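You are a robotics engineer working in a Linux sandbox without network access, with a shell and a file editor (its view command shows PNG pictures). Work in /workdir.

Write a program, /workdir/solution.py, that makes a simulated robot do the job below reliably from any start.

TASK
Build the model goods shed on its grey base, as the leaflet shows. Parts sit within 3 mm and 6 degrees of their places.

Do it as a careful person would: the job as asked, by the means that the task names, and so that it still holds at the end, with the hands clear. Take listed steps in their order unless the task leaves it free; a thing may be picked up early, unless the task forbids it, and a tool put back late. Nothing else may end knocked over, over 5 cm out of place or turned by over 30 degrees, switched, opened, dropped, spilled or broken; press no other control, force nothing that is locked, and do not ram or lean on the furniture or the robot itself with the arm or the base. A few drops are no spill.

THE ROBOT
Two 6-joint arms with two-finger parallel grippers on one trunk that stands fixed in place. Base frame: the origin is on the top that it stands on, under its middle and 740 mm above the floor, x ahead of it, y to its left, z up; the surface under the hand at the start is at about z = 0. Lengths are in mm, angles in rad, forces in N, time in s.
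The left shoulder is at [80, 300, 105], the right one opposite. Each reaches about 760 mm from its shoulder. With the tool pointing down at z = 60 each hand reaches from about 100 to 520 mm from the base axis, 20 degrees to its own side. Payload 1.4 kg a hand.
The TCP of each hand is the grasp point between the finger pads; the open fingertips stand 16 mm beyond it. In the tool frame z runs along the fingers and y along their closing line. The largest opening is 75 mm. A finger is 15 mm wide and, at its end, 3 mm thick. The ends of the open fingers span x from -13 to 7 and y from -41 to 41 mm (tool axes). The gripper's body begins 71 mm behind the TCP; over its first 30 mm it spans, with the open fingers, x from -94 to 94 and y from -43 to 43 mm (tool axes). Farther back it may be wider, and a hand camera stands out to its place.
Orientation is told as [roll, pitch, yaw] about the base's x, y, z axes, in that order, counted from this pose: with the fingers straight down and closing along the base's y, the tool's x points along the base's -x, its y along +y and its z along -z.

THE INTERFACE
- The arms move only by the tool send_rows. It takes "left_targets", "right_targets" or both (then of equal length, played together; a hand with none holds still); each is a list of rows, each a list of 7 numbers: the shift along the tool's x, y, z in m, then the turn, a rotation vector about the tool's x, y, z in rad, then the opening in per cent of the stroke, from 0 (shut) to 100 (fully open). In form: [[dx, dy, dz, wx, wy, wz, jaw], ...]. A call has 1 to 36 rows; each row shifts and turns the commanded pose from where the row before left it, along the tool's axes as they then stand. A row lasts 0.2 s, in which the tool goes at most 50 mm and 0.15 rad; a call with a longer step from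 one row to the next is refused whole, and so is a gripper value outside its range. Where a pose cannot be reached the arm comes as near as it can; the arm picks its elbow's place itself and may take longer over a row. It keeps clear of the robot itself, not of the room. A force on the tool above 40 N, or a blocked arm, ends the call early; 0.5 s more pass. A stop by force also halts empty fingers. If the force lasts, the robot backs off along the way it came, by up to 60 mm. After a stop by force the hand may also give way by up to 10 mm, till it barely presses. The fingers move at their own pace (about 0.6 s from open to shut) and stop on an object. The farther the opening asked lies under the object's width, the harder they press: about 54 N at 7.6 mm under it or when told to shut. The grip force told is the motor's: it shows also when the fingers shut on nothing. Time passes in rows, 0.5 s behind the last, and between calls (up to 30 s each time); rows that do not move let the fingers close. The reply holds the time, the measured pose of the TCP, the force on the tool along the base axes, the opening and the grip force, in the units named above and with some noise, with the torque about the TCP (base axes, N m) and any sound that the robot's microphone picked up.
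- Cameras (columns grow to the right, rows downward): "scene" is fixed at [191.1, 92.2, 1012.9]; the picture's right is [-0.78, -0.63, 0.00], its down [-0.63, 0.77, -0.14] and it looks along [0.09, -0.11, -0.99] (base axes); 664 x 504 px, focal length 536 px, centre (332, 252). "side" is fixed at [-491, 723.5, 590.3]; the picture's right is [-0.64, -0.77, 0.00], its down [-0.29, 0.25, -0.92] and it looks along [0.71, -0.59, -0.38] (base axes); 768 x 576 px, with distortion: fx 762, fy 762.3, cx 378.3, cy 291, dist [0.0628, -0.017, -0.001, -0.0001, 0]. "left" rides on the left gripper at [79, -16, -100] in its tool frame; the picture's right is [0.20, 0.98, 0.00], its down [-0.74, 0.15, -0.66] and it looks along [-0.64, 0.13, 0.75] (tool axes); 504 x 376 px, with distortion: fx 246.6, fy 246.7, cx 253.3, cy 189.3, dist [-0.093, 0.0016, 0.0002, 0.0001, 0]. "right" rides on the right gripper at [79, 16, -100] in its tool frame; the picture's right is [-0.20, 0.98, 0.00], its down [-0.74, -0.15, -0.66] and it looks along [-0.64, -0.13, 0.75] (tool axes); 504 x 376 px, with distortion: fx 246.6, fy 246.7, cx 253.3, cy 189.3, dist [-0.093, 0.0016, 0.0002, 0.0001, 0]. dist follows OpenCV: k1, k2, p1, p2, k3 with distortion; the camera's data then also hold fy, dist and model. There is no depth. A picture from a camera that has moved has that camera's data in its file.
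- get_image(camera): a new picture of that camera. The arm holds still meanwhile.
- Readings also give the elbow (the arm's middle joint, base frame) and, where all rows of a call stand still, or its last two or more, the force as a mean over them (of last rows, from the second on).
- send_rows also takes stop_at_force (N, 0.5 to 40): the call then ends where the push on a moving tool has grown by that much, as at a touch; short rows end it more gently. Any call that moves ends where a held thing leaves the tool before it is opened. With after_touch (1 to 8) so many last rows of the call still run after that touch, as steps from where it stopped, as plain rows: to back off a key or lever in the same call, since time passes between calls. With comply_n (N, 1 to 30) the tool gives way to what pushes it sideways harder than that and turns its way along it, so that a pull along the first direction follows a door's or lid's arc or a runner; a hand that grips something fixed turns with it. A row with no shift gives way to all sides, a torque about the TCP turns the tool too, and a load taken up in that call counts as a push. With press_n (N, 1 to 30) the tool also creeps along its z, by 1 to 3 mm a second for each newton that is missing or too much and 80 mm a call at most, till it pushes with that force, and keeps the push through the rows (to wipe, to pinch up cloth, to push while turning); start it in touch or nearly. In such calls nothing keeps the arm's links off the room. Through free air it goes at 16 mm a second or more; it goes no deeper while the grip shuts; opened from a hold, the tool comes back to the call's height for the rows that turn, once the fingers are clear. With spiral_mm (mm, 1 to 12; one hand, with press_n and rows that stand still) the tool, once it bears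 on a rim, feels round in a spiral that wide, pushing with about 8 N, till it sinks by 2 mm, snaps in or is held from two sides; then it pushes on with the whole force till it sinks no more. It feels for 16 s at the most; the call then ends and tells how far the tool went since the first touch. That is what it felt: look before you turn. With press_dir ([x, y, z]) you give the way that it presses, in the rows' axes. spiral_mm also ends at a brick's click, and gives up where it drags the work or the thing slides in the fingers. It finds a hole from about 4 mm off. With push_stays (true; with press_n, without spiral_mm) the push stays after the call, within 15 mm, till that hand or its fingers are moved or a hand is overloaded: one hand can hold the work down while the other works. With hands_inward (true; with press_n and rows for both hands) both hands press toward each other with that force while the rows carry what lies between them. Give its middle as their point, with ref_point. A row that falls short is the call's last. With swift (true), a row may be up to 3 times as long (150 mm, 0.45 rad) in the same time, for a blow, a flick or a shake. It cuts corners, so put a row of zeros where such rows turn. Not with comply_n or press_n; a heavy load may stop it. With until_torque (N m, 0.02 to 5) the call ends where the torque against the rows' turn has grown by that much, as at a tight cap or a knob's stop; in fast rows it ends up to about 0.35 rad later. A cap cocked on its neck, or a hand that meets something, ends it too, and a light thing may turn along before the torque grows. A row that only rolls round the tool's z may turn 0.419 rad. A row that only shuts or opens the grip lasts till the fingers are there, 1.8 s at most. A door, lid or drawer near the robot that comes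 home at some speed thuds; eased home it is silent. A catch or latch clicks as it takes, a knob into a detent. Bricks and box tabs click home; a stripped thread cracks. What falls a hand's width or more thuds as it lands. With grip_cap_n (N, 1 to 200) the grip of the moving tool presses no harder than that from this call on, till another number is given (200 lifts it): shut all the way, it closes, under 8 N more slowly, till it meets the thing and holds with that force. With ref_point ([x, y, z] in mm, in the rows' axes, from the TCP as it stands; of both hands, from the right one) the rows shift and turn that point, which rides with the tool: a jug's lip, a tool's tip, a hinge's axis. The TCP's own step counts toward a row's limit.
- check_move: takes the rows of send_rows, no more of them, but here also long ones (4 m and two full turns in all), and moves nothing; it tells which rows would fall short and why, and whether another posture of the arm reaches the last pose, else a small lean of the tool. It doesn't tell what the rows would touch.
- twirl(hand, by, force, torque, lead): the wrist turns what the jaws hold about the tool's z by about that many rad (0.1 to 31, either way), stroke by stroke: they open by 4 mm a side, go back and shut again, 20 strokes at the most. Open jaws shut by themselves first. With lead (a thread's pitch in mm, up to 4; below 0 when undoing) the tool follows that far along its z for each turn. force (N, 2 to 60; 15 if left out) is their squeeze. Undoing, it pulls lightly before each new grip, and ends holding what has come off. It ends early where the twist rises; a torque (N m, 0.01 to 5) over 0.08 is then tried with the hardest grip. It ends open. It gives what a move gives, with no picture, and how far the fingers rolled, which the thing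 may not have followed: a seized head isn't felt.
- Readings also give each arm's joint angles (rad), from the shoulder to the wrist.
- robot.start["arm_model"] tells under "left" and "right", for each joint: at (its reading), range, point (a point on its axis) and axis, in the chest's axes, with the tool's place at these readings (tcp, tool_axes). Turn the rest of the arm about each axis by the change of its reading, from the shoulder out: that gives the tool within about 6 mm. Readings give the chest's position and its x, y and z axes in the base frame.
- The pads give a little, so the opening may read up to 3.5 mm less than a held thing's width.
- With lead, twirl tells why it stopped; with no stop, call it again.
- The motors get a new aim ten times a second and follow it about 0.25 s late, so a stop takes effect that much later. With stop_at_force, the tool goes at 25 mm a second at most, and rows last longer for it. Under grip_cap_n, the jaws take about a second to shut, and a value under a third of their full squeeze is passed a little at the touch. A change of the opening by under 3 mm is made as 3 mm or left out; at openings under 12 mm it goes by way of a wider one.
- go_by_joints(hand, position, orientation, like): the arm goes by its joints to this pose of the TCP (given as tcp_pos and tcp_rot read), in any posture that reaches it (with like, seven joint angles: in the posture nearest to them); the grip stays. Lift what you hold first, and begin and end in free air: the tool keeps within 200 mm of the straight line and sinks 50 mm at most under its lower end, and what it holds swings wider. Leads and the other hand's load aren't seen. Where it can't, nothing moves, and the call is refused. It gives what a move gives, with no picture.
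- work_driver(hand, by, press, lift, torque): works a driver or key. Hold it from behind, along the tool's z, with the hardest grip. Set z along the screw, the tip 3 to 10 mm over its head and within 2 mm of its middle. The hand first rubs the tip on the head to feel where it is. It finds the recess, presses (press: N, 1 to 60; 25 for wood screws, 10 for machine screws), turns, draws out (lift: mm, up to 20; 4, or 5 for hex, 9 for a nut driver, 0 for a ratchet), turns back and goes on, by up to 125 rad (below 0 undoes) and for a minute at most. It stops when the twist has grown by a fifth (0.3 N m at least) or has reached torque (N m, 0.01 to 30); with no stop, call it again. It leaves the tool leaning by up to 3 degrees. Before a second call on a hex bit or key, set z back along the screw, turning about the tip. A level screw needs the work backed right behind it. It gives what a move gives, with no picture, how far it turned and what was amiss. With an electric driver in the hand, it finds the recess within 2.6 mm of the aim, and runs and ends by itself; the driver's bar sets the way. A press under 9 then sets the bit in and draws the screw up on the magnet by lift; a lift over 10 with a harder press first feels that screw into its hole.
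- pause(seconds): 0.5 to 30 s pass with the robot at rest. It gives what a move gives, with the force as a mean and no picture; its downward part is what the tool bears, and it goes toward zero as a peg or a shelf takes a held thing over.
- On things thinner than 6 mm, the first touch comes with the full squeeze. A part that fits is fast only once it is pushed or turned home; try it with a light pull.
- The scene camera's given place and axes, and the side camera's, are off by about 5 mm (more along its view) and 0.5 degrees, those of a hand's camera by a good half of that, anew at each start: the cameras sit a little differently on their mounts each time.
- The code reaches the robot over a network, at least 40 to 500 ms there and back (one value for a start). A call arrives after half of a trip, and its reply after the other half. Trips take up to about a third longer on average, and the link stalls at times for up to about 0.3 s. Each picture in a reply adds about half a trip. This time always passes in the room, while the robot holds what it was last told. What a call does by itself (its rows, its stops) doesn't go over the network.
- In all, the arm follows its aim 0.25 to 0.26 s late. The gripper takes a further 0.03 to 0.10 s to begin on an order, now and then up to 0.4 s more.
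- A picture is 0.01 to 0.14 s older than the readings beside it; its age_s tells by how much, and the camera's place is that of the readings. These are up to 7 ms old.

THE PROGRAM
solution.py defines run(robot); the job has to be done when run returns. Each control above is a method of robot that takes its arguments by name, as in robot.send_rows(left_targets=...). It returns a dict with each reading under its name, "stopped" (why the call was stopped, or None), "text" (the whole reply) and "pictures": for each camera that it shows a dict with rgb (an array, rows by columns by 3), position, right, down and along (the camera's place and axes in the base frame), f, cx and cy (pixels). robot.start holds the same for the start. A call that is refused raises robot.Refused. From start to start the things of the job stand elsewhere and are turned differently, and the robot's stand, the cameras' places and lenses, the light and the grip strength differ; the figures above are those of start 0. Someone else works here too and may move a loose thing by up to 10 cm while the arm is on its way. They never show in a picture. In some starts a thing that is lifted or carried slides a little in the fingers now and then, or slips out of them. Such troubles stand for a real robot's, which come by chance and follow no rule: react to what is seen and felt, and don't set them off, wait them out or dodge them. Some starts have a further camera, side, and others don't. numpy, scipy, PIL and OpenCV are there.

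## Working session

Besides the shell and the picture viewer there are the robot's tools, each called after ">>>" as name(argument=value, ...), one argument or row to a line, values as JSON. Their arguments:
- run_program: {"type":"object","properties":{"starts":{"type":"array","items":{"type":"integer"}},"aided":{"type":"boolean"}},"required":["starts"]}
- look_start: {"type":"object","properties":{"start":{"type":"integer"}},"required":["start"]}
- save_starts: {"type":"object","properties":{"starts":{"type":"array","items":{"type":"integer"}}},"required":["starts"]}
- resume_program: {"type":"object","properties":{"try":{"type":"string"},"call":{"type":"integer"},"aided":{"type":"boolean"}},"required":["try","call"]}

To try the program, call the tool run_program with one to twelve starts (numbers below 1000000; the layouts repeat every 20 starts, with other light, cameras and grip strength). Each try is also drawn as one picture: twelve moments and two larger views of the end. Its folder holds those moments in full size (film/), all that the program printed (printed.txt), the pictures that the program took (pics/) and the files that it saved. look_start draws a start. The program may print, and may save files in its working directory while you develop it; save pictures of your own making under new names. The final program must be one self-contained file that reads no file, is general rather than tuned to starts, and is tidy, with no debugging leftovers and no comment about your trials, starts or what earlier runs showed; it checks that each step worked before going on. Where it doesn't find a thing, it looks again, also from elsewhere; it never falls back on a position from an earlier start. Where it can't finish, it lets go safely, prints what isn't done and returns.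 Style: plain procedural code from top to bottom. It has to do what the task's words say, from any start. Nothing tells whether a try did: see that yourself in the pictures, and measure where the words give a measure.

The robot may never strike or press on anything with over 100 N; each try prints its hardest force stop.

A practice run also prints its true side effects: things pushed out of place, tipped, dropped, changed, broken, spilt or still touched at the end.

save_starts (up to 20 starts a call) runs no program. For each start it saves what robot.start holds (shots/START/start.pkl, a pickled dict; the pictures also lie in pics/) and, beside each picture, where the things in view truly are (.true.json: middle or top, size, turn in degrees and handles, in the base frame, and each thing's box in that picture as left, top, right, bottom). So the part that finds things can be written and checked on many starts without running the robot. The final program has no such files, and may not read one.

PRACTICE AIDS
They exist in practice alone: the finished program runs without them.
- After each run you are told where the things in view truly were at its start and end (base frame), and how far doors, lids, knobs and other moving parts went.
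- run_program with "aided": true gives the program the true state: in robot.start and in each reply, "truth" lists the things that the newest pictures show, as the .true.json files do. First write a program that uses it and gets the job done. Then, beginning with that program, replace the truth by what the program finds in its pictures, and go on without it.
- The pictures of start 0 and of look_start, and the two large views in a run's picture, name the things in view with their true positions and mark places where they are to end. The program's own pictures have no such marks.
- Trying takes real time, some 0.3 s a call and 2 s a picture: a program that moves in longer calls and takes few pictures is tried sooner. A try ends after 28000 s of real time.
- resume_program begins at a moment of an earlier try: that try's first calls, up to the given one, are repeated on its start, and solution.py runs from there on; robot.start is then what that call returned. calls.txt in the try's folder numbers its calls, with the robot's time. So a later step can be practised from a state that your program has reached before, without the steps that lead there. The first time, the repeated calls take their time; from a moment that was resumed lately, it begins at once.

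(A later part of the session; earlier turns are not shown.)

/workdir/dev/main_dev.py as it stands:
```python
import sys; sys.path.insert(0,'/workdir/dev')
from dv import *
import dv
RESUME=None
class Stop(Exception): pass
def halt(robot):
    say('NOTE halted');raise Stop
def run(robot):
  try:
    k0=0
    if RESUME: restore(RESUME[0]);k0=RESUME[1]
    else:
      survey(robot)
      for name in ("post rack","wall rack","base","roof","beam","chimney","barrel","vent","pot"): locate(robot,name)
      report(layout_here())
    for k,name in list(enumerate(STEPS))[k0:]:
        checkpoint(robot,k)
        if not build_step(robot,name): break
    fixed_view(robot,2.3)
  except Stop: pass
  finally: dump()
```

```bash
cd /workdir/dev; wc -l src/*.py dv.py main_dev.py; cat src/a_math.py src/b_shapes.py src/c_parts.py
```

```text
   85 src/a_math.py
  127 src/b_shapes.py
  112 src/c_parts.py
  103 src/d_map.py
  243 src/e_vision.py
  212 src/f_arms.py
  136 src/g_plan.py
  110 src/h_find.py
   89 src/h_gone.py
  248 src/h_look.py
  123 src/i_grasp.py
  197 src/j_build.py
   12 src/k_run.py
  107 dv.py
   21 main_dev.py
 1925 total
"""Builds the model goods shed as its leaflet shows. Lengths are in mm, angles in rad.

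The fixed camera finds the parts. The hand cameras then fit solid models of the parts to the
edges in their pictures, which tells where the hand, the held part and its seat truly are.
"""
import itertools

import cv2
import numpy as np
from scipy.spatial import ConvexHull
from scipy.spatial.transform import Rotation

DEG = np.pi / 180
RANDOM = np.random.default_rng(1)


# ---------------------------------------------------------------- poses

def rotation(vector):
    return cv2.Rodrigues(np.asarray(vector, float))[0]


def rotation_vector(R):
    return Rotation.from_matrix(R).as_rotvec()


def pose(R, p=(0, 0, 0)):
    T = np.zeros(np.shape(R)[:-2] + (4, 4))
    T[..., :3, :3], T[..., :3, 3], T[..., 3, 3] = R, p, 1
    return T


def turn(axis, angles):
    """The poses that are turned by these angles about the axis "x", "y" or "z"."""
    i, j = {"x": (1, 2), "y": (2, 0), "z": (0, 1)}[axis]
    T = np.zeros(np.shape(angles) + (4, 4)) + np.eye(4)
    T[..., i, i] = T[..., j, j] = np.cos(angles)
    T[..., j, i], T[..., i, j] = np.sin(angles), -np.sin(angles)
    return T


def at(x=0.0, y=0.0, z=0.0, yaw=0.0):
    T = turn("z", yaw)
    T[..., 0, 3], T[..., 1, 3], T[..., 2, 3] = x, y, z
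    return T


def inverse(T):
    return np.linalg.inv(T)


def apply(T, points):
    return np.asarray(points, float) @ np.swapaxes(T[..., :3, :3], -1, -2) + T[..., None, :3, 3]


def nudge(six):
    """The pose of a shift and a turn."""
    return pose(rotation(six[3:]), six[:3])


def offset(A, B):
    """The shift and turn that lead from pose A to pose B, in the axes of A."""
    D = inverse(A) @ B
    return np.r_[D[:3, 3], rotation_vector(D[:3, :3])]


def yaw_of(T):
    return np.arctan2(T[1, 0] - T[0, 1], T[0, 0] + T[1, 1])


def lean_of(T):
    return np.arccos(np.clip(T[2, 2], -1, 1))


def spread(x, y, z, roll, pitch, yaw):
    """The covariance of a pose, from deviations in mm and degrees."""
    return np.diag(np.square([x, y, z, roll * DEG, pitch * DEG, yaw * DEG]))


def length(v):
    return np.linalg.norm(v, axis=-1)


def unit(v):
    return v / np.maximum(length(v), 1e-9)[..., None]


# ---------------------------------------------------------------- solid models

# The usual colour of each paint on a face that looks up, and on an upright face.
PAINTS = {
    "table": ((224, 184, 154), (224, 184, 154)),
    "mat": ((105, 110, 76), (105, 110, 76)),
    "stone": ((170, 137, 114), (54, 37, 22)),
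    "hole": ((76, 56, 42), (36, 24, 16)),
    "step": ((222, 175, 129), (120, 85, 55)),
    "rack": ((152, 100, 53), (71, 38, 11)),
    "post": ((58, 31, 19), (48, 23, 12)),
    "brick": ((150, 58, 34), (92, 28, 12)),
    "cream": ((203, 157, 118), (122, 87, 53)),
    "green": ((70, 72, 36), (40, 38, 12)),
    "pane": ((90, 62, 44), (62, 39, 24)),
    "beam": ((148, 93, 46), (52, 24, 5)),
    "slate": ((75, 61, 56), (44, 31, 26)),
    "ridge": ((169, 69, 32), (98, 26, 8)),
    "lead": ((102, 79, 68), (58, 39, 29)),
    "zinc": ((190, 150, 120), (120, 89, 62)),
    "lid": ((88, 72, 68), (60, 46, 42)),
    "flue": ((128, 90, 56), (90, 60, 35)),
    "soot": ((72, 38, 24), (40, 22, 12)),
    "clay": ((195, 92, 40), (107, 36, 7)),
    "blue": ((75, 83, 99), (36, 36, 45)),
    "paper": ((202, 166, 139), (202, 166, 139)),
    "print": ((132, 101, 79), (132, 101, 79)),
    "ink": ((70, 49, 37), (70, 49, 37)),
    "finger": ((52, 36, 27), (46, 31, 22)),
}
PAINT_NAMES = list(PAINTS)
PAINT_COLOURS = np.array(list(PAINTS.values()), float)


def solid(points, paint):
    """The convex solid round these points."""
    points = np.array(points, float)
    hull = ConvexHull(points)
    planes = hull.equations[np.unique(hull.equations.round(4) + 0.0, axis=0, return_index=True)[1]]
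    corners = points[hull.vertices]
    lies_on = np.abs(corners @ planes[:, :3].T + planes[:, 3]) < 0.02
    edges = [(corners[i], corners[j]) for i, j in itertools.combinations(range(len(corners)), 2)
             if (lies_on[i] & lies_on[j]).sum() > 1]
    bounds = np.c_[np.r_[np.eye(3), -np.eye(3)], np.r_[-corners.max(0), corners.min(0)]]
    faces = np.c_[points[hull.simplices].reshape(-1, 9), hull.equations[:, :3], np.full(len(hull.simplices), PAINT_NAMES.index(paint))]
    return {"planes": planes, "paint": PAINT_NAMES.index(paint), "edges": edges, "corners": corners, "faces": faces,
            "fence": np.unique(np.r_[planes, bounds].round(4) + 0.0, axis=0)}


def box(xs, ys, zs, paint):
    return solid(list(itertools.product(xs, ys, zs)), paint)


def stack(levels, paint):
    """The solid round level oblongs on the z axis, each given by its length, width and height."""
    return solid([(a * x / 2, b * y / 2, z) for x, y, z in levels for a in (-1, 1) for b in (-1, 1)], paint)


def block(x, y, zs, paint):
    """A box of this length and width, centred on the z axis."""
    return stack([(x, y, z) for z in zs], paint)


def drum(radius, zs, paint, chamfer=0.0, sides=20):
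    rings = {(radius - chamfer, zs[0]), (radius, zs[0] + chamfer), (radius, zs[1])}
    return solid([(r * np.cos(a), r * np.sin(a), z) for a in np.arange(sides) * 2 * np.pi / sides for r, z in rings], paint)


def prism(xs, section, paint):
    """A section in y and z, mirrored in y and drawn out along x."""
    return solid([(x, side * y, z) for x in xs for y, z in section for side in (-1, 1)], paint)


def plate(outline, thickness, paint):
    """An outline in x and z, made thick along y."""
    return solid([(x, y, z) for x, z in outline for y in (-thickness / 2, thickness / 2)], paint)


def pierced(xs, ys, zs, holes, floor, paint, floor_paint="hole"):
    """A slab with oblong holes (x0, x1, y0, y1) that reach down to the floor, as boxes."""
    solids = [box(xs, ys, (zs[0], floor), paint)]
    cuts = sorted({*ys, *(y for hole in holes for y in hole[2:])})
    for y0, y1 in zip(cuts, cuts[1:]):
        gaps = sorted(x for hole in holes if hole[2] <= y0 < hole[3] for x in hole[:2])
        ends = [xs[0], *gaps, xs[1]]
        solids += [box(span, (y0, y1), (floor, zs[1]), paint) for span in zip(ends[::2], ends[1::2])]
    return solids + [box(hole[:2], hole[2:], (floor, floor + 0.05), floor_paint) for hole in holes]


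def along_edges(solids, pitch):
    """Points strewn along the edges of solids, each with its edge's direction and number."""
    strewn = []
    for number, (a, b) in enumerate(edge for s in solids for edge in s["edges"]):
        count = int(length(b - a) / pitch + 0.3)
        strewn += [(*(a + (b - a) * (k + 0.5) / count), *unit(b - a), number) for k in range(count)]
    return np.reshape(strewn, (-1, 7))


def over_faces(solids, count=1500):
    """Points strewn evenly over the faces of solids, each with its face's normal and paint."""
    faces = np.concatenate([s["faces"] for s in solids])
    areas = length(np.cross(faces[:, 3:6] - faces[:, :3], faces[:, 6:9] - faces[:, :3]))
    faces = RANDOM.choice(faces, count, p=areas / areas.sum())
    return np.c_[np.einsum("nk,nkc->nc", RANDOM.dirichlet((1, 1, 1), count), faces[:, :9].reshape(-1, 3, 3)), faces[:, 9:]]


def shape(solids, hulls=None, pitch=1.5, above=-1e3):
    """Packs solids for ray casting and for fitting their edges above this height.
    The hulls are plainer solids to keep clear of."""
    width = max(len(s["planes"]) for s in solids)
    planes = np.tile([0, 0, 0, -1.0], (len(solids), width, 1))
    for i, s in enumerate(solids):
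        planes[i, :len(s["planes"])] = s["planes"]

    def outside(points):
        return (np.einsum("nc,skc->nsk", points, planes[..., :3]) + planes[..., 3]).max(2).min(1) > -0.02

    strewn, skin = along_edges(solids, pitch), over_faces(solids)
    strewn, skin = strewn[outside(strewn[:, :3]) & (strewn[:, 2] > above)], skin[outside(skin[:, :3] + 0.04 * skin[:, 3:6])]
    corners = np.concatenate([s["corners"] for s in solids])
    low, high = corners.min(0), corners.max(0)
    hulls = [box(*zip(low, high), "lead")] if hulls is None else hulls
    return {"planes": planes, "paints": np.array([s["paint"] for s in solids]), "strewn": strewn, "skin": skin,
            "low": low, "high": high, "hulls": [s["fence"] for s in hulls], "pieces": [s["fence"] for s in solids],
            "outline": np.concatenate([along_edges(hulls, 16.0)[:, :3], *(s["corners"] for s in hulls)])}


# ---------------------------------------------------------------- the kit

FINGER_SECTIONS = [(13.7, 7, -4, -0.3, 2.5), (0.2, 7.5, -15.8, -0.5, 4.5), (-13.5, 7.5, -27.9, 0.3, 7),
                   (-57.7, 7.6, -68.0, 3.2, 25.0), (-62.0, 7.6, -90.0, 3.2, 25.0)]  # z, front, back, inside, outside
SOCKETS = [(x, y) for x in (-78, -10, 58) for y in (-40, 40)]
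RACK_HOLES = [(x, y) for x in (-25, 25) for y in (-48, 0, 48)]
RACK_SLOTS = {"door": (-69, -48), "window 1": (-23, -48), "window 2": (23, -48), "plain": (69, -48),
              "partition": (-69, 42), "gable 1": (0, 42), "gable 2": (69, 42)}
RACKED = {**{f"post {number}": ("post rack", at(*hole, 4)) for number, hole in enumerate(RACK_HOLES, 1)},
          **{name: ("wall rack", at(*slot, 4, np.pi / 2)) for name, slot in RACK_SLOTS.items()}}
LOOSE = ("base", "roof", "beam", "chimney", "barrel", "vent", "pot")
DECK = 18.0


def finger(side):
    solids = [solid([(x, side * y, z) for z, *xy in pair for x in xy[:2] for y in xy[2:]], "finger")
              for pair in zip(FINGER_SECTIONS, FINGER_SECTIONS[1:])]
    return shape(solids + [box((-90, 9), sorted((-60 * side, 25 * side)), (-100, -60), "finger")], above=-45)


def oblongs(middles, x_size, y_size):
    return [(x - x_size / 2, x + x_size / 2, y - y_size / 2, y + y_size / 2) for x, y in middles]


def base():
    slab = pierced((-101.9, 101.9), (-61.9, 61.9), (0, DECK), oblongs(SOCKETS, 16.7, 16.7), 4, "stone")
    step = box((-63.9, -24.2), (-57.9, -48.7), (DECK, 20), "step")
    return shape([*slab, step], [block(204, 124, (0, DECK), "stone")], above=1)


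def wall_rack():
    slots = list(RACK_SLOTS.values())
    return shape(pierced((-81.9, 81.9), (-85, 85), (0, 13.7), oblongs(slots[:4], 7.6, 61.1) + oblongs(slots[4:], 7.6, 73.3), 4, "rack"))


def post():
    ribs = [(3.5, 14), (3.5, 70), (5, 74.5)]
    solids = [block(16, 16, (0, 14), "post"), stack([(8.6, 8.6, 14), (8.6, 8.6, 70), (7.8, 7.8, 74.5)], "post")]
    return shape(solids + [solid([(a * x, b * y, z) for w, z in ribs for x in (w, 8) for y in (w, 8)], "post")
                           for a in (-1, 1) for b in (-1, 1)])


def panel(*joinery):
    return shape([block(58.8, 5.5, (0, 61), "cream"), block(55.9, 5.6, (0, 59.2), "brick"), *joinery])


def notched(half, eaves, peak, notch, floor, thickness, paint):
    """The solids of a gable-shaped plate with a notch in its peak."""
    wall = [(side * x, z) for x, z in ((half, 0), (half, eaves), (notch, floor)) for side in (-1, 1)]
    horns = [[(side * half, eaves), (side * notch, peak), (side * notch, eaves)] for side in (-1, 1)]
    return [plate(outline, thickness, paint) for outline in (wall, *horns)]


def gable(thickness, *facing):
    hull = plate([(side * x, z) for x, z in ((35.5, 0), (35.5, 71.3), (5.5, 92.2)) for side in (-1, 1)], 6, "cream")
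    return shape([*notched(35.4, 71.2, 92.2, 5.5, 80, thickness, "cream"), *facing], [hull])


def roof():
    slopes = [solid([(x, a * y, z) for x in (-82, 82) for y, z in ((56.2, 4.2), (54, 0), (0, 43.1), (0, 39.7))], "slate") for a in (-1, 1)]
    ridge = [prism(xs, ((6, 39.1), (6, 47.8), (3.2, 50.3)), "ridge") for xs in ((-82, -62), (-36, 36), (62, 82))]
    collars = [part for x, dx, dy in ((-47, 14.9, 10.9), (50, 13.9, 13.9))
               for part in pierced((x - dx, x + dx), (-dy, dy), (34, 52.1), oblongs([(x, 0)], 2 * dx - 6.7, 2 * dy - 6.7), 43.2, "lead", "lead")]
    hulls = [prism((-82, 82), ((56, 0), (56, 3), (0, 42)), "slate"), block(164, 12, (38, 50), "ridge")]
    return shape(slopes + ridge + collars, hulls + [box((x - 14, x + 14), (-14, 14), (34, 52), "lead") for x in (-49, 49)])


def leaflet():
    def patch(ys, heights, proud, paint):
        return solid(apply(turn("y", 30 * DEG), list(itertools.product((-proud, 1), ys, heights))), paint)

    sketches = [patch((y - 30, y + 30), (h - 18, h + 18), 0.1, "print") for y in (-150, -50, 50, 150) for h in (38, 125, 213)]
    return shape([patch((-211, 211), (0, 303), 0, "paper"), patch((-196, -106), (18, 72), 0.2, "ink"),
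                  patch((-85, -10), (22, 72), 0.2, "ink"), *sketches],
                 [plate([(-6, 0), (146, 266), (250, 0)], 434, "paper")], pitch=50.0)


FINGERS = {side: finger(side) for side in (-1, 1)}
FORMS = {
    "mat": shape([block(326, 640, (0.4, 0.7), "mat")], pitch=4.0),
    "leaflet": leaflet(),
    "base": base(),
    "post rack": shape(pierced((-41.9, 41.9), (-67.8, 67.8), (0, 13.7), oblongs(RACK_HOLES, 18.1, 18.1), 4, "rack")),
    "wall rack": wall_rack(),
    "post": post(),
    "plain": panel(),
    "window": panel(block(26.3, 5.9, (25.2, 49.7), "pane"), block(29.5, 9, (22.7, 25.2), "cream")),
    "door": panel(block(29.6, 6.2, (0, 38.8), "green"), block(33.9, 11, (38.8, 42.2), "cream")),
    "gable": gable(5.5, *notched(34, 70.1, 89.7, 5.7, 76.7, 5.6, "brick")),
    "partition": gable(5.85),
    "beam": shape([prism((-76, 76), ((5, 0), (5, 11.4), (0, 15)), "beam")]),
    "roof": roof(),
    "chimney": shape([stack([(17.9, 17.9, 0), (19.8, 19.8, 1), (19.8, 19.8, 8.9)], "cream"), block(19.8, 19.8, (8.9, 32.8), "brick"),
                      block(21.8, 21.8, (32.8, 41.7), "cream"), drum(6.4, (41.7, 41.75), "flue")]),
    "vent": shape([stack([(19.6, 11.9, 0), (22, 14.3, 1.2), (22, 14.3, 24.5)], "zinc"), block(18.3, 14.4, (10.3, 21.1), "pane"),
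                   stack([(25.4, 16.9, 24.5), (11, 0, 31)], "lid")]),
    "barrel": shape([drum(10.7, (0, 29.8), "blue", 1.0)]),
    "pot": shape([drum(6.05, (0, 20), "clay", 1.5), drum(6.7, (20, 22), "clay"), {**drum(4.2, (22, 22.05), "soot"), "edges": []}]),
}
# In how many ways each kind of thing looks the same when it is turned about its upright axis, if not in two.
WAYS = {"post": 4, "chimney": 4, "barrel": 36, "pot": 18, "roof": 1, "base": 1, "wall rack": 1}


def kind_of(name):
    return name.rstrip(" 0123456789")


def symmetries(name):
    ways = WAYS.get(kind_of(name), 2)
    return turn("z", np.arange(ways) * 2 * np.pi / ways)
```

```bash
cd /workdir/dev; cat src/d_map.py src/e_vision.py
```

```text
# ---------------------------------------------------------------- the map

# Every thing, arm and camera is a frame with a pose in its parent. COV tells how sure all these
# poses are: each frame has six rows in it, and so has each set of an arm's joint errors.
FRAMES = {}
COV = np.zeros((330, 330))


def put(name, T, cov, parent=None, form=None):
    """Enters a frame anew, forgetting what was known of its pose."""
    frame = FRAMES.setdefault(name, {"rows": slice(6 * len(FRAMES), 6 * len(FRAMES) + 6), "form": form})
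    rows = frame["rows"]
    frame.update(T=T, parent=parent, gain=np.eye(len(COV))[rows], errors=np.zeros(6), absent=False, sure=False)
    COV[rows, :] = COV[:, rows] = 0
    COV[rows, rows] = cov


def loosen(name, cov):
    rows = FRAMES[name]["rows"]
    COV[rows, rows] += cov


def lineage(name):
    return [name] + lineage(FRAMES[name]["parent"]) if name else []


def where(name, seen_from=None):
    frame = FRAMES[name]
    T = where(frame["parent"]) @ frame["T"] if frame["parent"] else frame["T"]
    return inverse(where(seen_from)) @ T if seen_from else T


def things():
    return [name for name, frame in FRAMES.items() if frame["form"] and not any(FRAMES[other]["absent"] for other in lineage(name))]


def family(name):
    """A thing and all that stands on it."""
    return [other for other in things() if name in lineage(other)]


def scenery():
    """The things that do not ride on a hand."""
    return [name for name in things() if not set(lineage(name)) & set(HANDS)]


def rates(name, seen_from=None):
    """How the pose of a frame, as seen from another, changes with each row of the map."""
    total = np.zeros((6, len(COV)))
    for other in set(lineage(name)) ^ set(lineage(seen_from)):
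        X = where(name, other)
        back = X[:3, :3].T
        carried = np.block([[back, back @ np.cross(np.eye(3), X[:3, 3]).T], [np.zeros((3, 3)), back]])
        total += (1 if other in lineage(name) else -1) * carried @ FRAMES[other]["gain"]
    return total


def doubt(name, seen_from=None):
    """The deviations of the pose of a frame, as seen from another."""
    A = rates(name, seen_from)
    return np.sqrt(np.diag(A @ COV @ A.T))


def hang(name, parent):
    """From now on the frame moves with this parent."""
    A, rows = rates(name, parent), FRAMES[name]["rows"]
    COV[rows, :] = A @ COV
    COV[:, rows] = COV @ A.T
    FRAMES[name].update(T=where(name, parent), parent=parent)


def correct(step):
    """Nudges all frames and joint errors by their rows of this step."""
    for frame in FRAMES.values():
        frame["T"] = frame["T"] @ nudge(step[frame["rows"]])
        frame["errors"] = frame["errors"] + step[frame["rows"]]
    for hand in HANDS:
        place_arm(hand)


def learn(A, misses, cov):
    """Takes in that the quantities with the rates A are larger by these misses than mapped."""
    gain = COV @ A.T @ np.linalg.inv(A @ COV @ A.T + cov)
    COV[:] -= gain @ A @ COV
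    COV[:] = (COV + COV.T) / 2
    correct(gain @ misses)


def settle(name, T, deviations, seen_from=None):
    """Takes in that a frame has this pose, within these deviations in its own axes."""
    learn(rates(name, seen_from), offset(where(name, seen_from), T), spread(*deviations))


def remember():
    return COV.copy(), {name: dict(frame) for name, frame in FRAMES.items()}


def recall(memory):
    COV[:] = memory[0]
    for name, frame in memory[1].items():
        FRAMES[name].update(frame)


# ---------------------------------------------------------------- pictures and rays

POINT_DOUBT, LINE_DOUBT = 0.55, 0.2  # pixels
TONE_AXES = np.array([[0.58, 0.58, 0.58], [2.13, -2.13, 0], [1.23, 1.23, -2.46]], np.float32).T
GAMMA = 1.7  # on this scale of brightness a blurred edge is steepest where it truly lies
MODEL_DOUBT = spread(0.08, 0.08, 0.08, 0.05, 0.05, 0.05)


def camera_pose(picture):
    left, _, right = np.linalg.svd(np.c_[picture["right"], picture["down"], picture["along"]])
    return pose(left @ right, picture["position"])


def make_view(name, picture):
    rgb = picture["rgb"].astype(np.float32)
    return {"camera": name, "rgb": rgb, "size": np.array(rgb.shape[1::-1]), "slopes": {},
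            "focal": np.array([picture["f"], picture.get("fy", picture["f"])]),
            "centre": np.array([picture["cx"], picture["cy"]]),
            "dist": np.array(picture.get("dist", np.zeros(5)), float)}


def distort(view, xy):
    k1, k2, p1, p2, k3 = view["dist"]
    x, y = xy[..., 0], xy[..., 1]
    r2 = np.minimum(x * x + y * y, 3.0)
    gain = 1 + r2 * (k1 + r2 * (k2 + r2 * k3))
    return np.stack([x * gain + 2 * p1 * x * y + p2 * (r2 + 2 * x * x),
                     y * gain + 2 * p2 * x * y + p1 * (r2 + 2 * y * y)], -1)


def project(view, points):
    """The pixels of points that are given in the camera's axes."""
    return distort(view, points[..., :2] / np.maximum(points[..., 2:], 1.0)) * view["focal"] + view["centre"]


def rays(view, pixels):
    """The directions, in the camera's axes and with z = 1, of these pixels."""
    wanted = (pixels - view["centre"]) / view["focal"]
    xy = wanted.copy()
    for _ in range(12):
        xy += wanted - distort(view, xy)
    return np.concatenate([xy, np.ones_like(xy[..., :1])], -1)


def cast(C, directions, names):
    """What rays from the camera pose C meet first: depth, index into names, usual colour, and colours in light and in shade."""
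    count = len(directions)
    falling = directions @ C[2, :3]
    depth = np.where(falling < -1e-3, (-0.3 - C[2, 3]) / np.minimum(falling, -1e-3), 1e4)
    owner, paint, upward = np.full(count, -1), np.zeros(count, int), np.ones(count)
    for index, name in enumerate(names):
        form, T = FRAMES[name]["form"], where(name)
        local = inverse(T) @ C
        origin, ways = local[:3, 3], directions @ local[:3, :3].T + 1e-9
        a, b = (form["low"] - 0.1 - origin) / ways, (form["high"] + 0.1 - origin) / ways
        enter, leave = np.minimum(a, b).max(1), np.maximum(a, b).min(1)
        near = np.flatnonzero((enter < leave) & (leave > 0) & (enter < depth))
        if not len(near):
            continue
        normals = form["planes"][..., :3]
        rate = (ways[near] @ normals.reshape(-1, 3).T).reshape(len(near), *normals.shape[:2]) + 1e-12
        reach = -(normals @ origin + form["planes"][..., 3]) / rate
        entering = np.where(rate < 0, reach, -1e9)
        enter = entering.max(2)
        enter[(enter > np.where(rate > 0, reach, 1e9).min(2)) | (enter < 0)] = 1e9
        first, each = enter.argmin(1), np.arange(len(near))
        hit = enter[each, first] < depth[near]
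        face, chosen = entering[each, first].argmax(1)[hit], near[hit]
        depth[chosen], owner[chosen] = enter[each, first][hit], index
        paint[chosen] = form["paints"][first[hit]]
        upward[chosen] = normals[first[hit], face] @ T[2, :3]
    lit = np.clip(upward * 2, 0, 2).round()[:, None] / 2
    return depth, owner, PAINT_COLOURS[paint, 0] * lit + PAINT_COLOURS[paint, 1] * (1 - lit), PAINT_COLOURS[paint]


def tone(rgb):
    """Colours as brightness and two hues, on a scale where a step is the same in light and shade."""
    return np.log(rgb + 25.0) @ TONE_AXES


def expected_edges(view, names, spacing=3.0):
    """The edge points of these things that the camera should see, with the colours on either side."""
    C, everything = where(view["camera"]), things()
    found = []
    for index, name in enumerate(names):
        strewn, T = FRAMES[name]["form"]["strewn"], inverse(C) @ where(name)
        seen = apply(T, strewn[:, :3])
        pixels = project(view, seen)
        along = project(view, seen + 0.5 * strewn[:, 3:6] @ T[:3, :3].T) - pixels
        keep = (seen[:, 2] > 15) & (pixels > 3).all(1) & (pixels < view["size"] - 4).all(1)
        keep &= length(along) * seen[:, 2] > 0.08 * view["focal"][0]
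        found.append(np.c_[np.full(len(seen), index), strewn[:, :3], seen, pixels, unit(along)[:, ::-1] * (1, -1), strewn[:, 6]][keep])
    found = np.concatenate(found)
    cells = np.c_[found[:, 0], found[:, 7:9] // spacing, found[:, 6] // 4, np.abs(found[:, 9]) // 0.25]
    found = found[np.unique(cells.astype(int) @ [10 ** 11, 10 ** 8, 10 ** 5, 10, 1], return_index=True)[1]]
    found = found[cast(C, found[:, 4:7] / found[:, 6:7], everything)[0] > found[:, 6] - 0.4]
    pixels, across = found[:, 7:9], found[:, 9:11]
    steps = np.array([-2.2, -0.15, 0.15, 2.2])[:, None, None]
    _, owner, colour, extremes = cast(C, rays(view, (pixels + steps * across).reshape(-1, 2)), everything)
    owner, colour, extremes = owner.reshape(4, -1), colour.reshape(4, -1, 3), extremes.reshape(4, -1, 2, 3)
    jumps = length(np.diff(colour, axis=0))
    own = np.array([everything.index(name) for name in names])[found[:, 0].astype(int)]
    shaded = np.where((owner == own)[..., None], extremes[:, :, 1], colour)
    changes = np.stack([tone(each[2]) - tone(each[1]) for each in (colour, extremes[:, :, 0], shaded)], 1)
    changes = np.where(length(changes)[..., None] > 0.25, changes, changes[:, :1])
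    keep = (length(changes[:, 0]) > 0.6) & (jumps[1] > 2.5 * np.maximum(jumps[0], jumps[2])) & (owner[1:3] == own).any(0)
    _, line, crowd = np.unique(found[keep, 0] * 1e4 + found[keep, 11], return_inverse=True, return_counts=True)
    return {"names": names, "index": found[keep, 0].astype(int), "points": found[keep, 1:4],
            "doubt": np.sqrt(POINT_DOUBT ** 2 + crowd[line] * LINE_DOUBT ** 2),
            "across": across[keep], "changes": changes[keep].astype(np.float32)}


def edge_pixels(view, edges):
    """The pixels of the edge points, and how they move with small nudges of their things."""
    names, each = edges["names"], np.arange(len(edges["index"]))
    T = np.array([where(name, view["camera"]) for name in names])[edges["index"]]
    seen = apply(T, edges["points"][:, None])[:, 0]
    pixels = project(view, seen)
    shifts = np.stack([(project(view, seen + 0.01 * T[:, :3, k]) - pixels) / 0.01 for k in range(3)], -1)
    moves = np.zeros((len(each), len(names), 2, 6))
    moves[each, edges["index"]] = np.concatenate([shifts, np.cross(edges["points"][:, None], shifts)], -1)
    return pixels, moves.transpose(0, 2, 1, 3).reshape(len(each), 2, 6 * len(names))


def freedom(view, names):
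    """How far these things may be off in the picture, as a root of their covariance, and the
    step of the map that goes with each of its columns."""
    A = np.concatenate([rates(name, view["camera"]) for name in names])
    root = np.linalg.cholesky(A @ COV @ A.T + np.kron(np.eye(len(names)), MODEL_DOUBT))
    return A, root, COV @ np.linalg.solve(root, A).T


def sample(image, pixels):
    pixels = pixels.astype(np.float32)
    return cv2.remap(image, pixels[..., 0], pixels[..., 1], cv2.INTER_LINEAR, borderMode=cv2.BORDER_REPLICATE)


def slopes(view, blur):
    """The change of tone along x and y over about four blur widths."""
    if blur not in view["slopes"]:
        soft = cv2.GaussianBlur(tone(view["rgb"]), (0, 0), blur)
        view["slopes"][blur] = [cv2.Sobel(soft, cv2.CV_32F, dx, 1 - dx, scale=np.hypot(blur, 1.2) * 2.5 / 8) for dx in (1, 0)]
    return view["slopes"][blur]


def likeness(change, wanted):
    """From 0 to 1: how well changes of tone match the wanted ones in direction and size."""
    size = length(wanted)
    along = (change * wanted).sum(-1) / size
    aside = np.maximum((change * change).sum(-1) - along * along, 0)
    return np.clip(along / np.maximum(0.6 * size, 0.36), 0, 1) / (1 + aside / (0.2 + 0.12 * along * along))


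def search(view, names):
    """The step of the map, within its doubt, that brings these things roughly onto the picture."""
    edges = expected_edges(view, names, 5.0)
    if len(edges["index"]) < 8:
        return np.zeros(len(COV))
    weights = 1 / np.sqrt(np.bincount(edges["index"])[edges["index"]] + 30.0)
    some = RANDOM.choice(len(weights), min(len(weights), 220), replace=False, p=weights / weights.sum())
    edges = {key: value if key == "names" else value[some] for key, value in edges.items()}
    pixels, moves = edge_pixels(view, edges)
    _, root, steps = freedom(view, names)
    moves = moves.reshape(-1, len(root)) @ root
    _, sizes, axes = np.linalg.svd(moves / np.sqrt(len(pixels)), full_matrices=False)
    axes, sizes = axes[sizes > 0.25], sizes[sizes > 0.25]
    if not (sizes > 0.8).any():
        return np.zeros(len(COV))
    moves, wanted = moves @ axes.T, edges["changes"][:, 0]
    across = edges["across"].astype(np.float32)
    tries = RANDOM.normal(size=(1200, len(sizes))) * np.where(np.arange(len(sizes)) < 3, 1.3, 0.6)
    tries[0] = 0
    for blur in (4.0, 4.0, 2.5, 2.5, 1.5, 1.5, 1.0):
        if blur > 1.5 and blur > 0.8 * sizes[0]:
            continue
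        spots = pixels + (tries @ moves.T).reshape(len(tries), -1, 2)
        dx, dy = slopes(view, blur)
        change = sample(dx, spots) * across[:, :1] + sample(dy, spots) * across[:, 1:]
        score = likeness(change, wanted).mean(1) - 0.004 * (tries ** 2).sum(1)
        best = tries[np.argsort(-score)[:12]]
        tries = np.repeat(best, 30, axis=0)
        tries += RANDOM.normal(size=tries.shape) * np.minimum(0.55 * blur / sizes, 0.6)
        tries[::30] = best
    return steps @ axes.T @ best[0]


def measure(view, edges, pixels, reach):
    """For each edge point, how far across it the picture's own edge lies, and how alike that is."""
    across, steps = edges["across"], np.arange(-reach - 2, reach + 2.1, 0.5)
    spots = pixels[:, None] + steps[:, None] * across[:, None]
    along = across[:, None, ::-1] * (1, -1)
    line = sum(sample(view["rgb"], spots + k * along) for k in (-1.3, 0, 1.3)) / 3
    tones, line = tone(line), (line / 255) ** GAMMA
    alike = likeness((tones[:, 8:] - tones[:, :-8])[:, None], edges["changes"][:, :, None]).max(1)
    rise, way = line[:, 4:] + line[:, 3:-1] - line[:, 1:-3] - line[:, :-4], unit(line[:, 8:] - line[:, :-8])
    before, middle, after = [(rise[:, k:k + way.shape[1]] * way).sum(2) for k in (1, 2, 3)]
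    worth = alike * ((middle >= before) & (middle > after))
    worth *= np.clip(middle / ((middle * alike).max(1, keepdims=True) + 1e-4), 0, 1) ** 0.5
    steps, each = steps[4:-4], np.arange(len(pixels))
    k = (worth * np.exp(-0.5 * (steps / (0.6 * reach)) ** 2)).argmax(1)
    between = 0.5 * (before - after)[each, k] / np.minimum((before - 2 * middle + after)[each, k], -1e-3)
    return steps[k] + 0.5 * np.clip(between, -1, 1), worth[each, k]


def agreement(view, name):
    """From 0 to 1: how closely the edges of a thing lie on the picture's, with short edges weighing as much as long ones."""
    edges = expected_edges(view, [name])
    if len(edges["index"]) < 12:
        return 0.0
    misses, worth = measure(view, edges, edge_pixels(view, edges)[0], 2.5)
    return np.average(np.minimum(2 * worth, 1) * np.exp(-0.5 * (misses / 0.8) ** 2), weights=edges["doubt"] ** -2)


def fit(view, names):
    """Corrects the map till the edges of these things lie on the picture's.

    Returns, for each thing, how many edge points should show and which share of them does.
    """
    before, done = remember(), search(view, names)
    correct(done)
    for reach, softness in ((5.0, 1.5), (3.5, 0.8), (2.5, 0.5)):
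        edges = expected_edges(view, names)
        if not len(edges["index"]):
            recall(before)
            return {name: (0, 0.0) for name in names}
        pixels, moves = edge_pixels(view, edges)
        misses, worth = measure(view, edges, pixels, reach)
        A, root, steps = freedom(view, names)
        moves = np.einsum("nc,nck->nk", edges["across"], moves)
        wanted, moves = misses + moves @ (A @ done), moves @ root
        for width in softness * np.array([3, 2, 1.4, 1, 1]):
            weights = (worth / edges["doubt"] / (1 + (misses / width) ** 2)) ** 2
            known = np.eye(len(root)) + (moves.T * weights) @ moves
            best = np.linalg.solve(known, moves.T @ (weights * wanted))
            misses = wanted - moves @ best
        correct(steps @ best - done)
        done = steps @ best
    COV[:] -= steps @ (np.eye(len(root)) - np.linalg.inv(known)) @ steps.T
    counts = np.bincount(edges["index"], minlength=len(names))
    shown = np.bincount(edges["index"], (np.abs(misses) < 1.0) & (worth > 0.3), len(names))
    return dict(zip(names, zip(counts, shown / np.maximum(counts, 1))))
```

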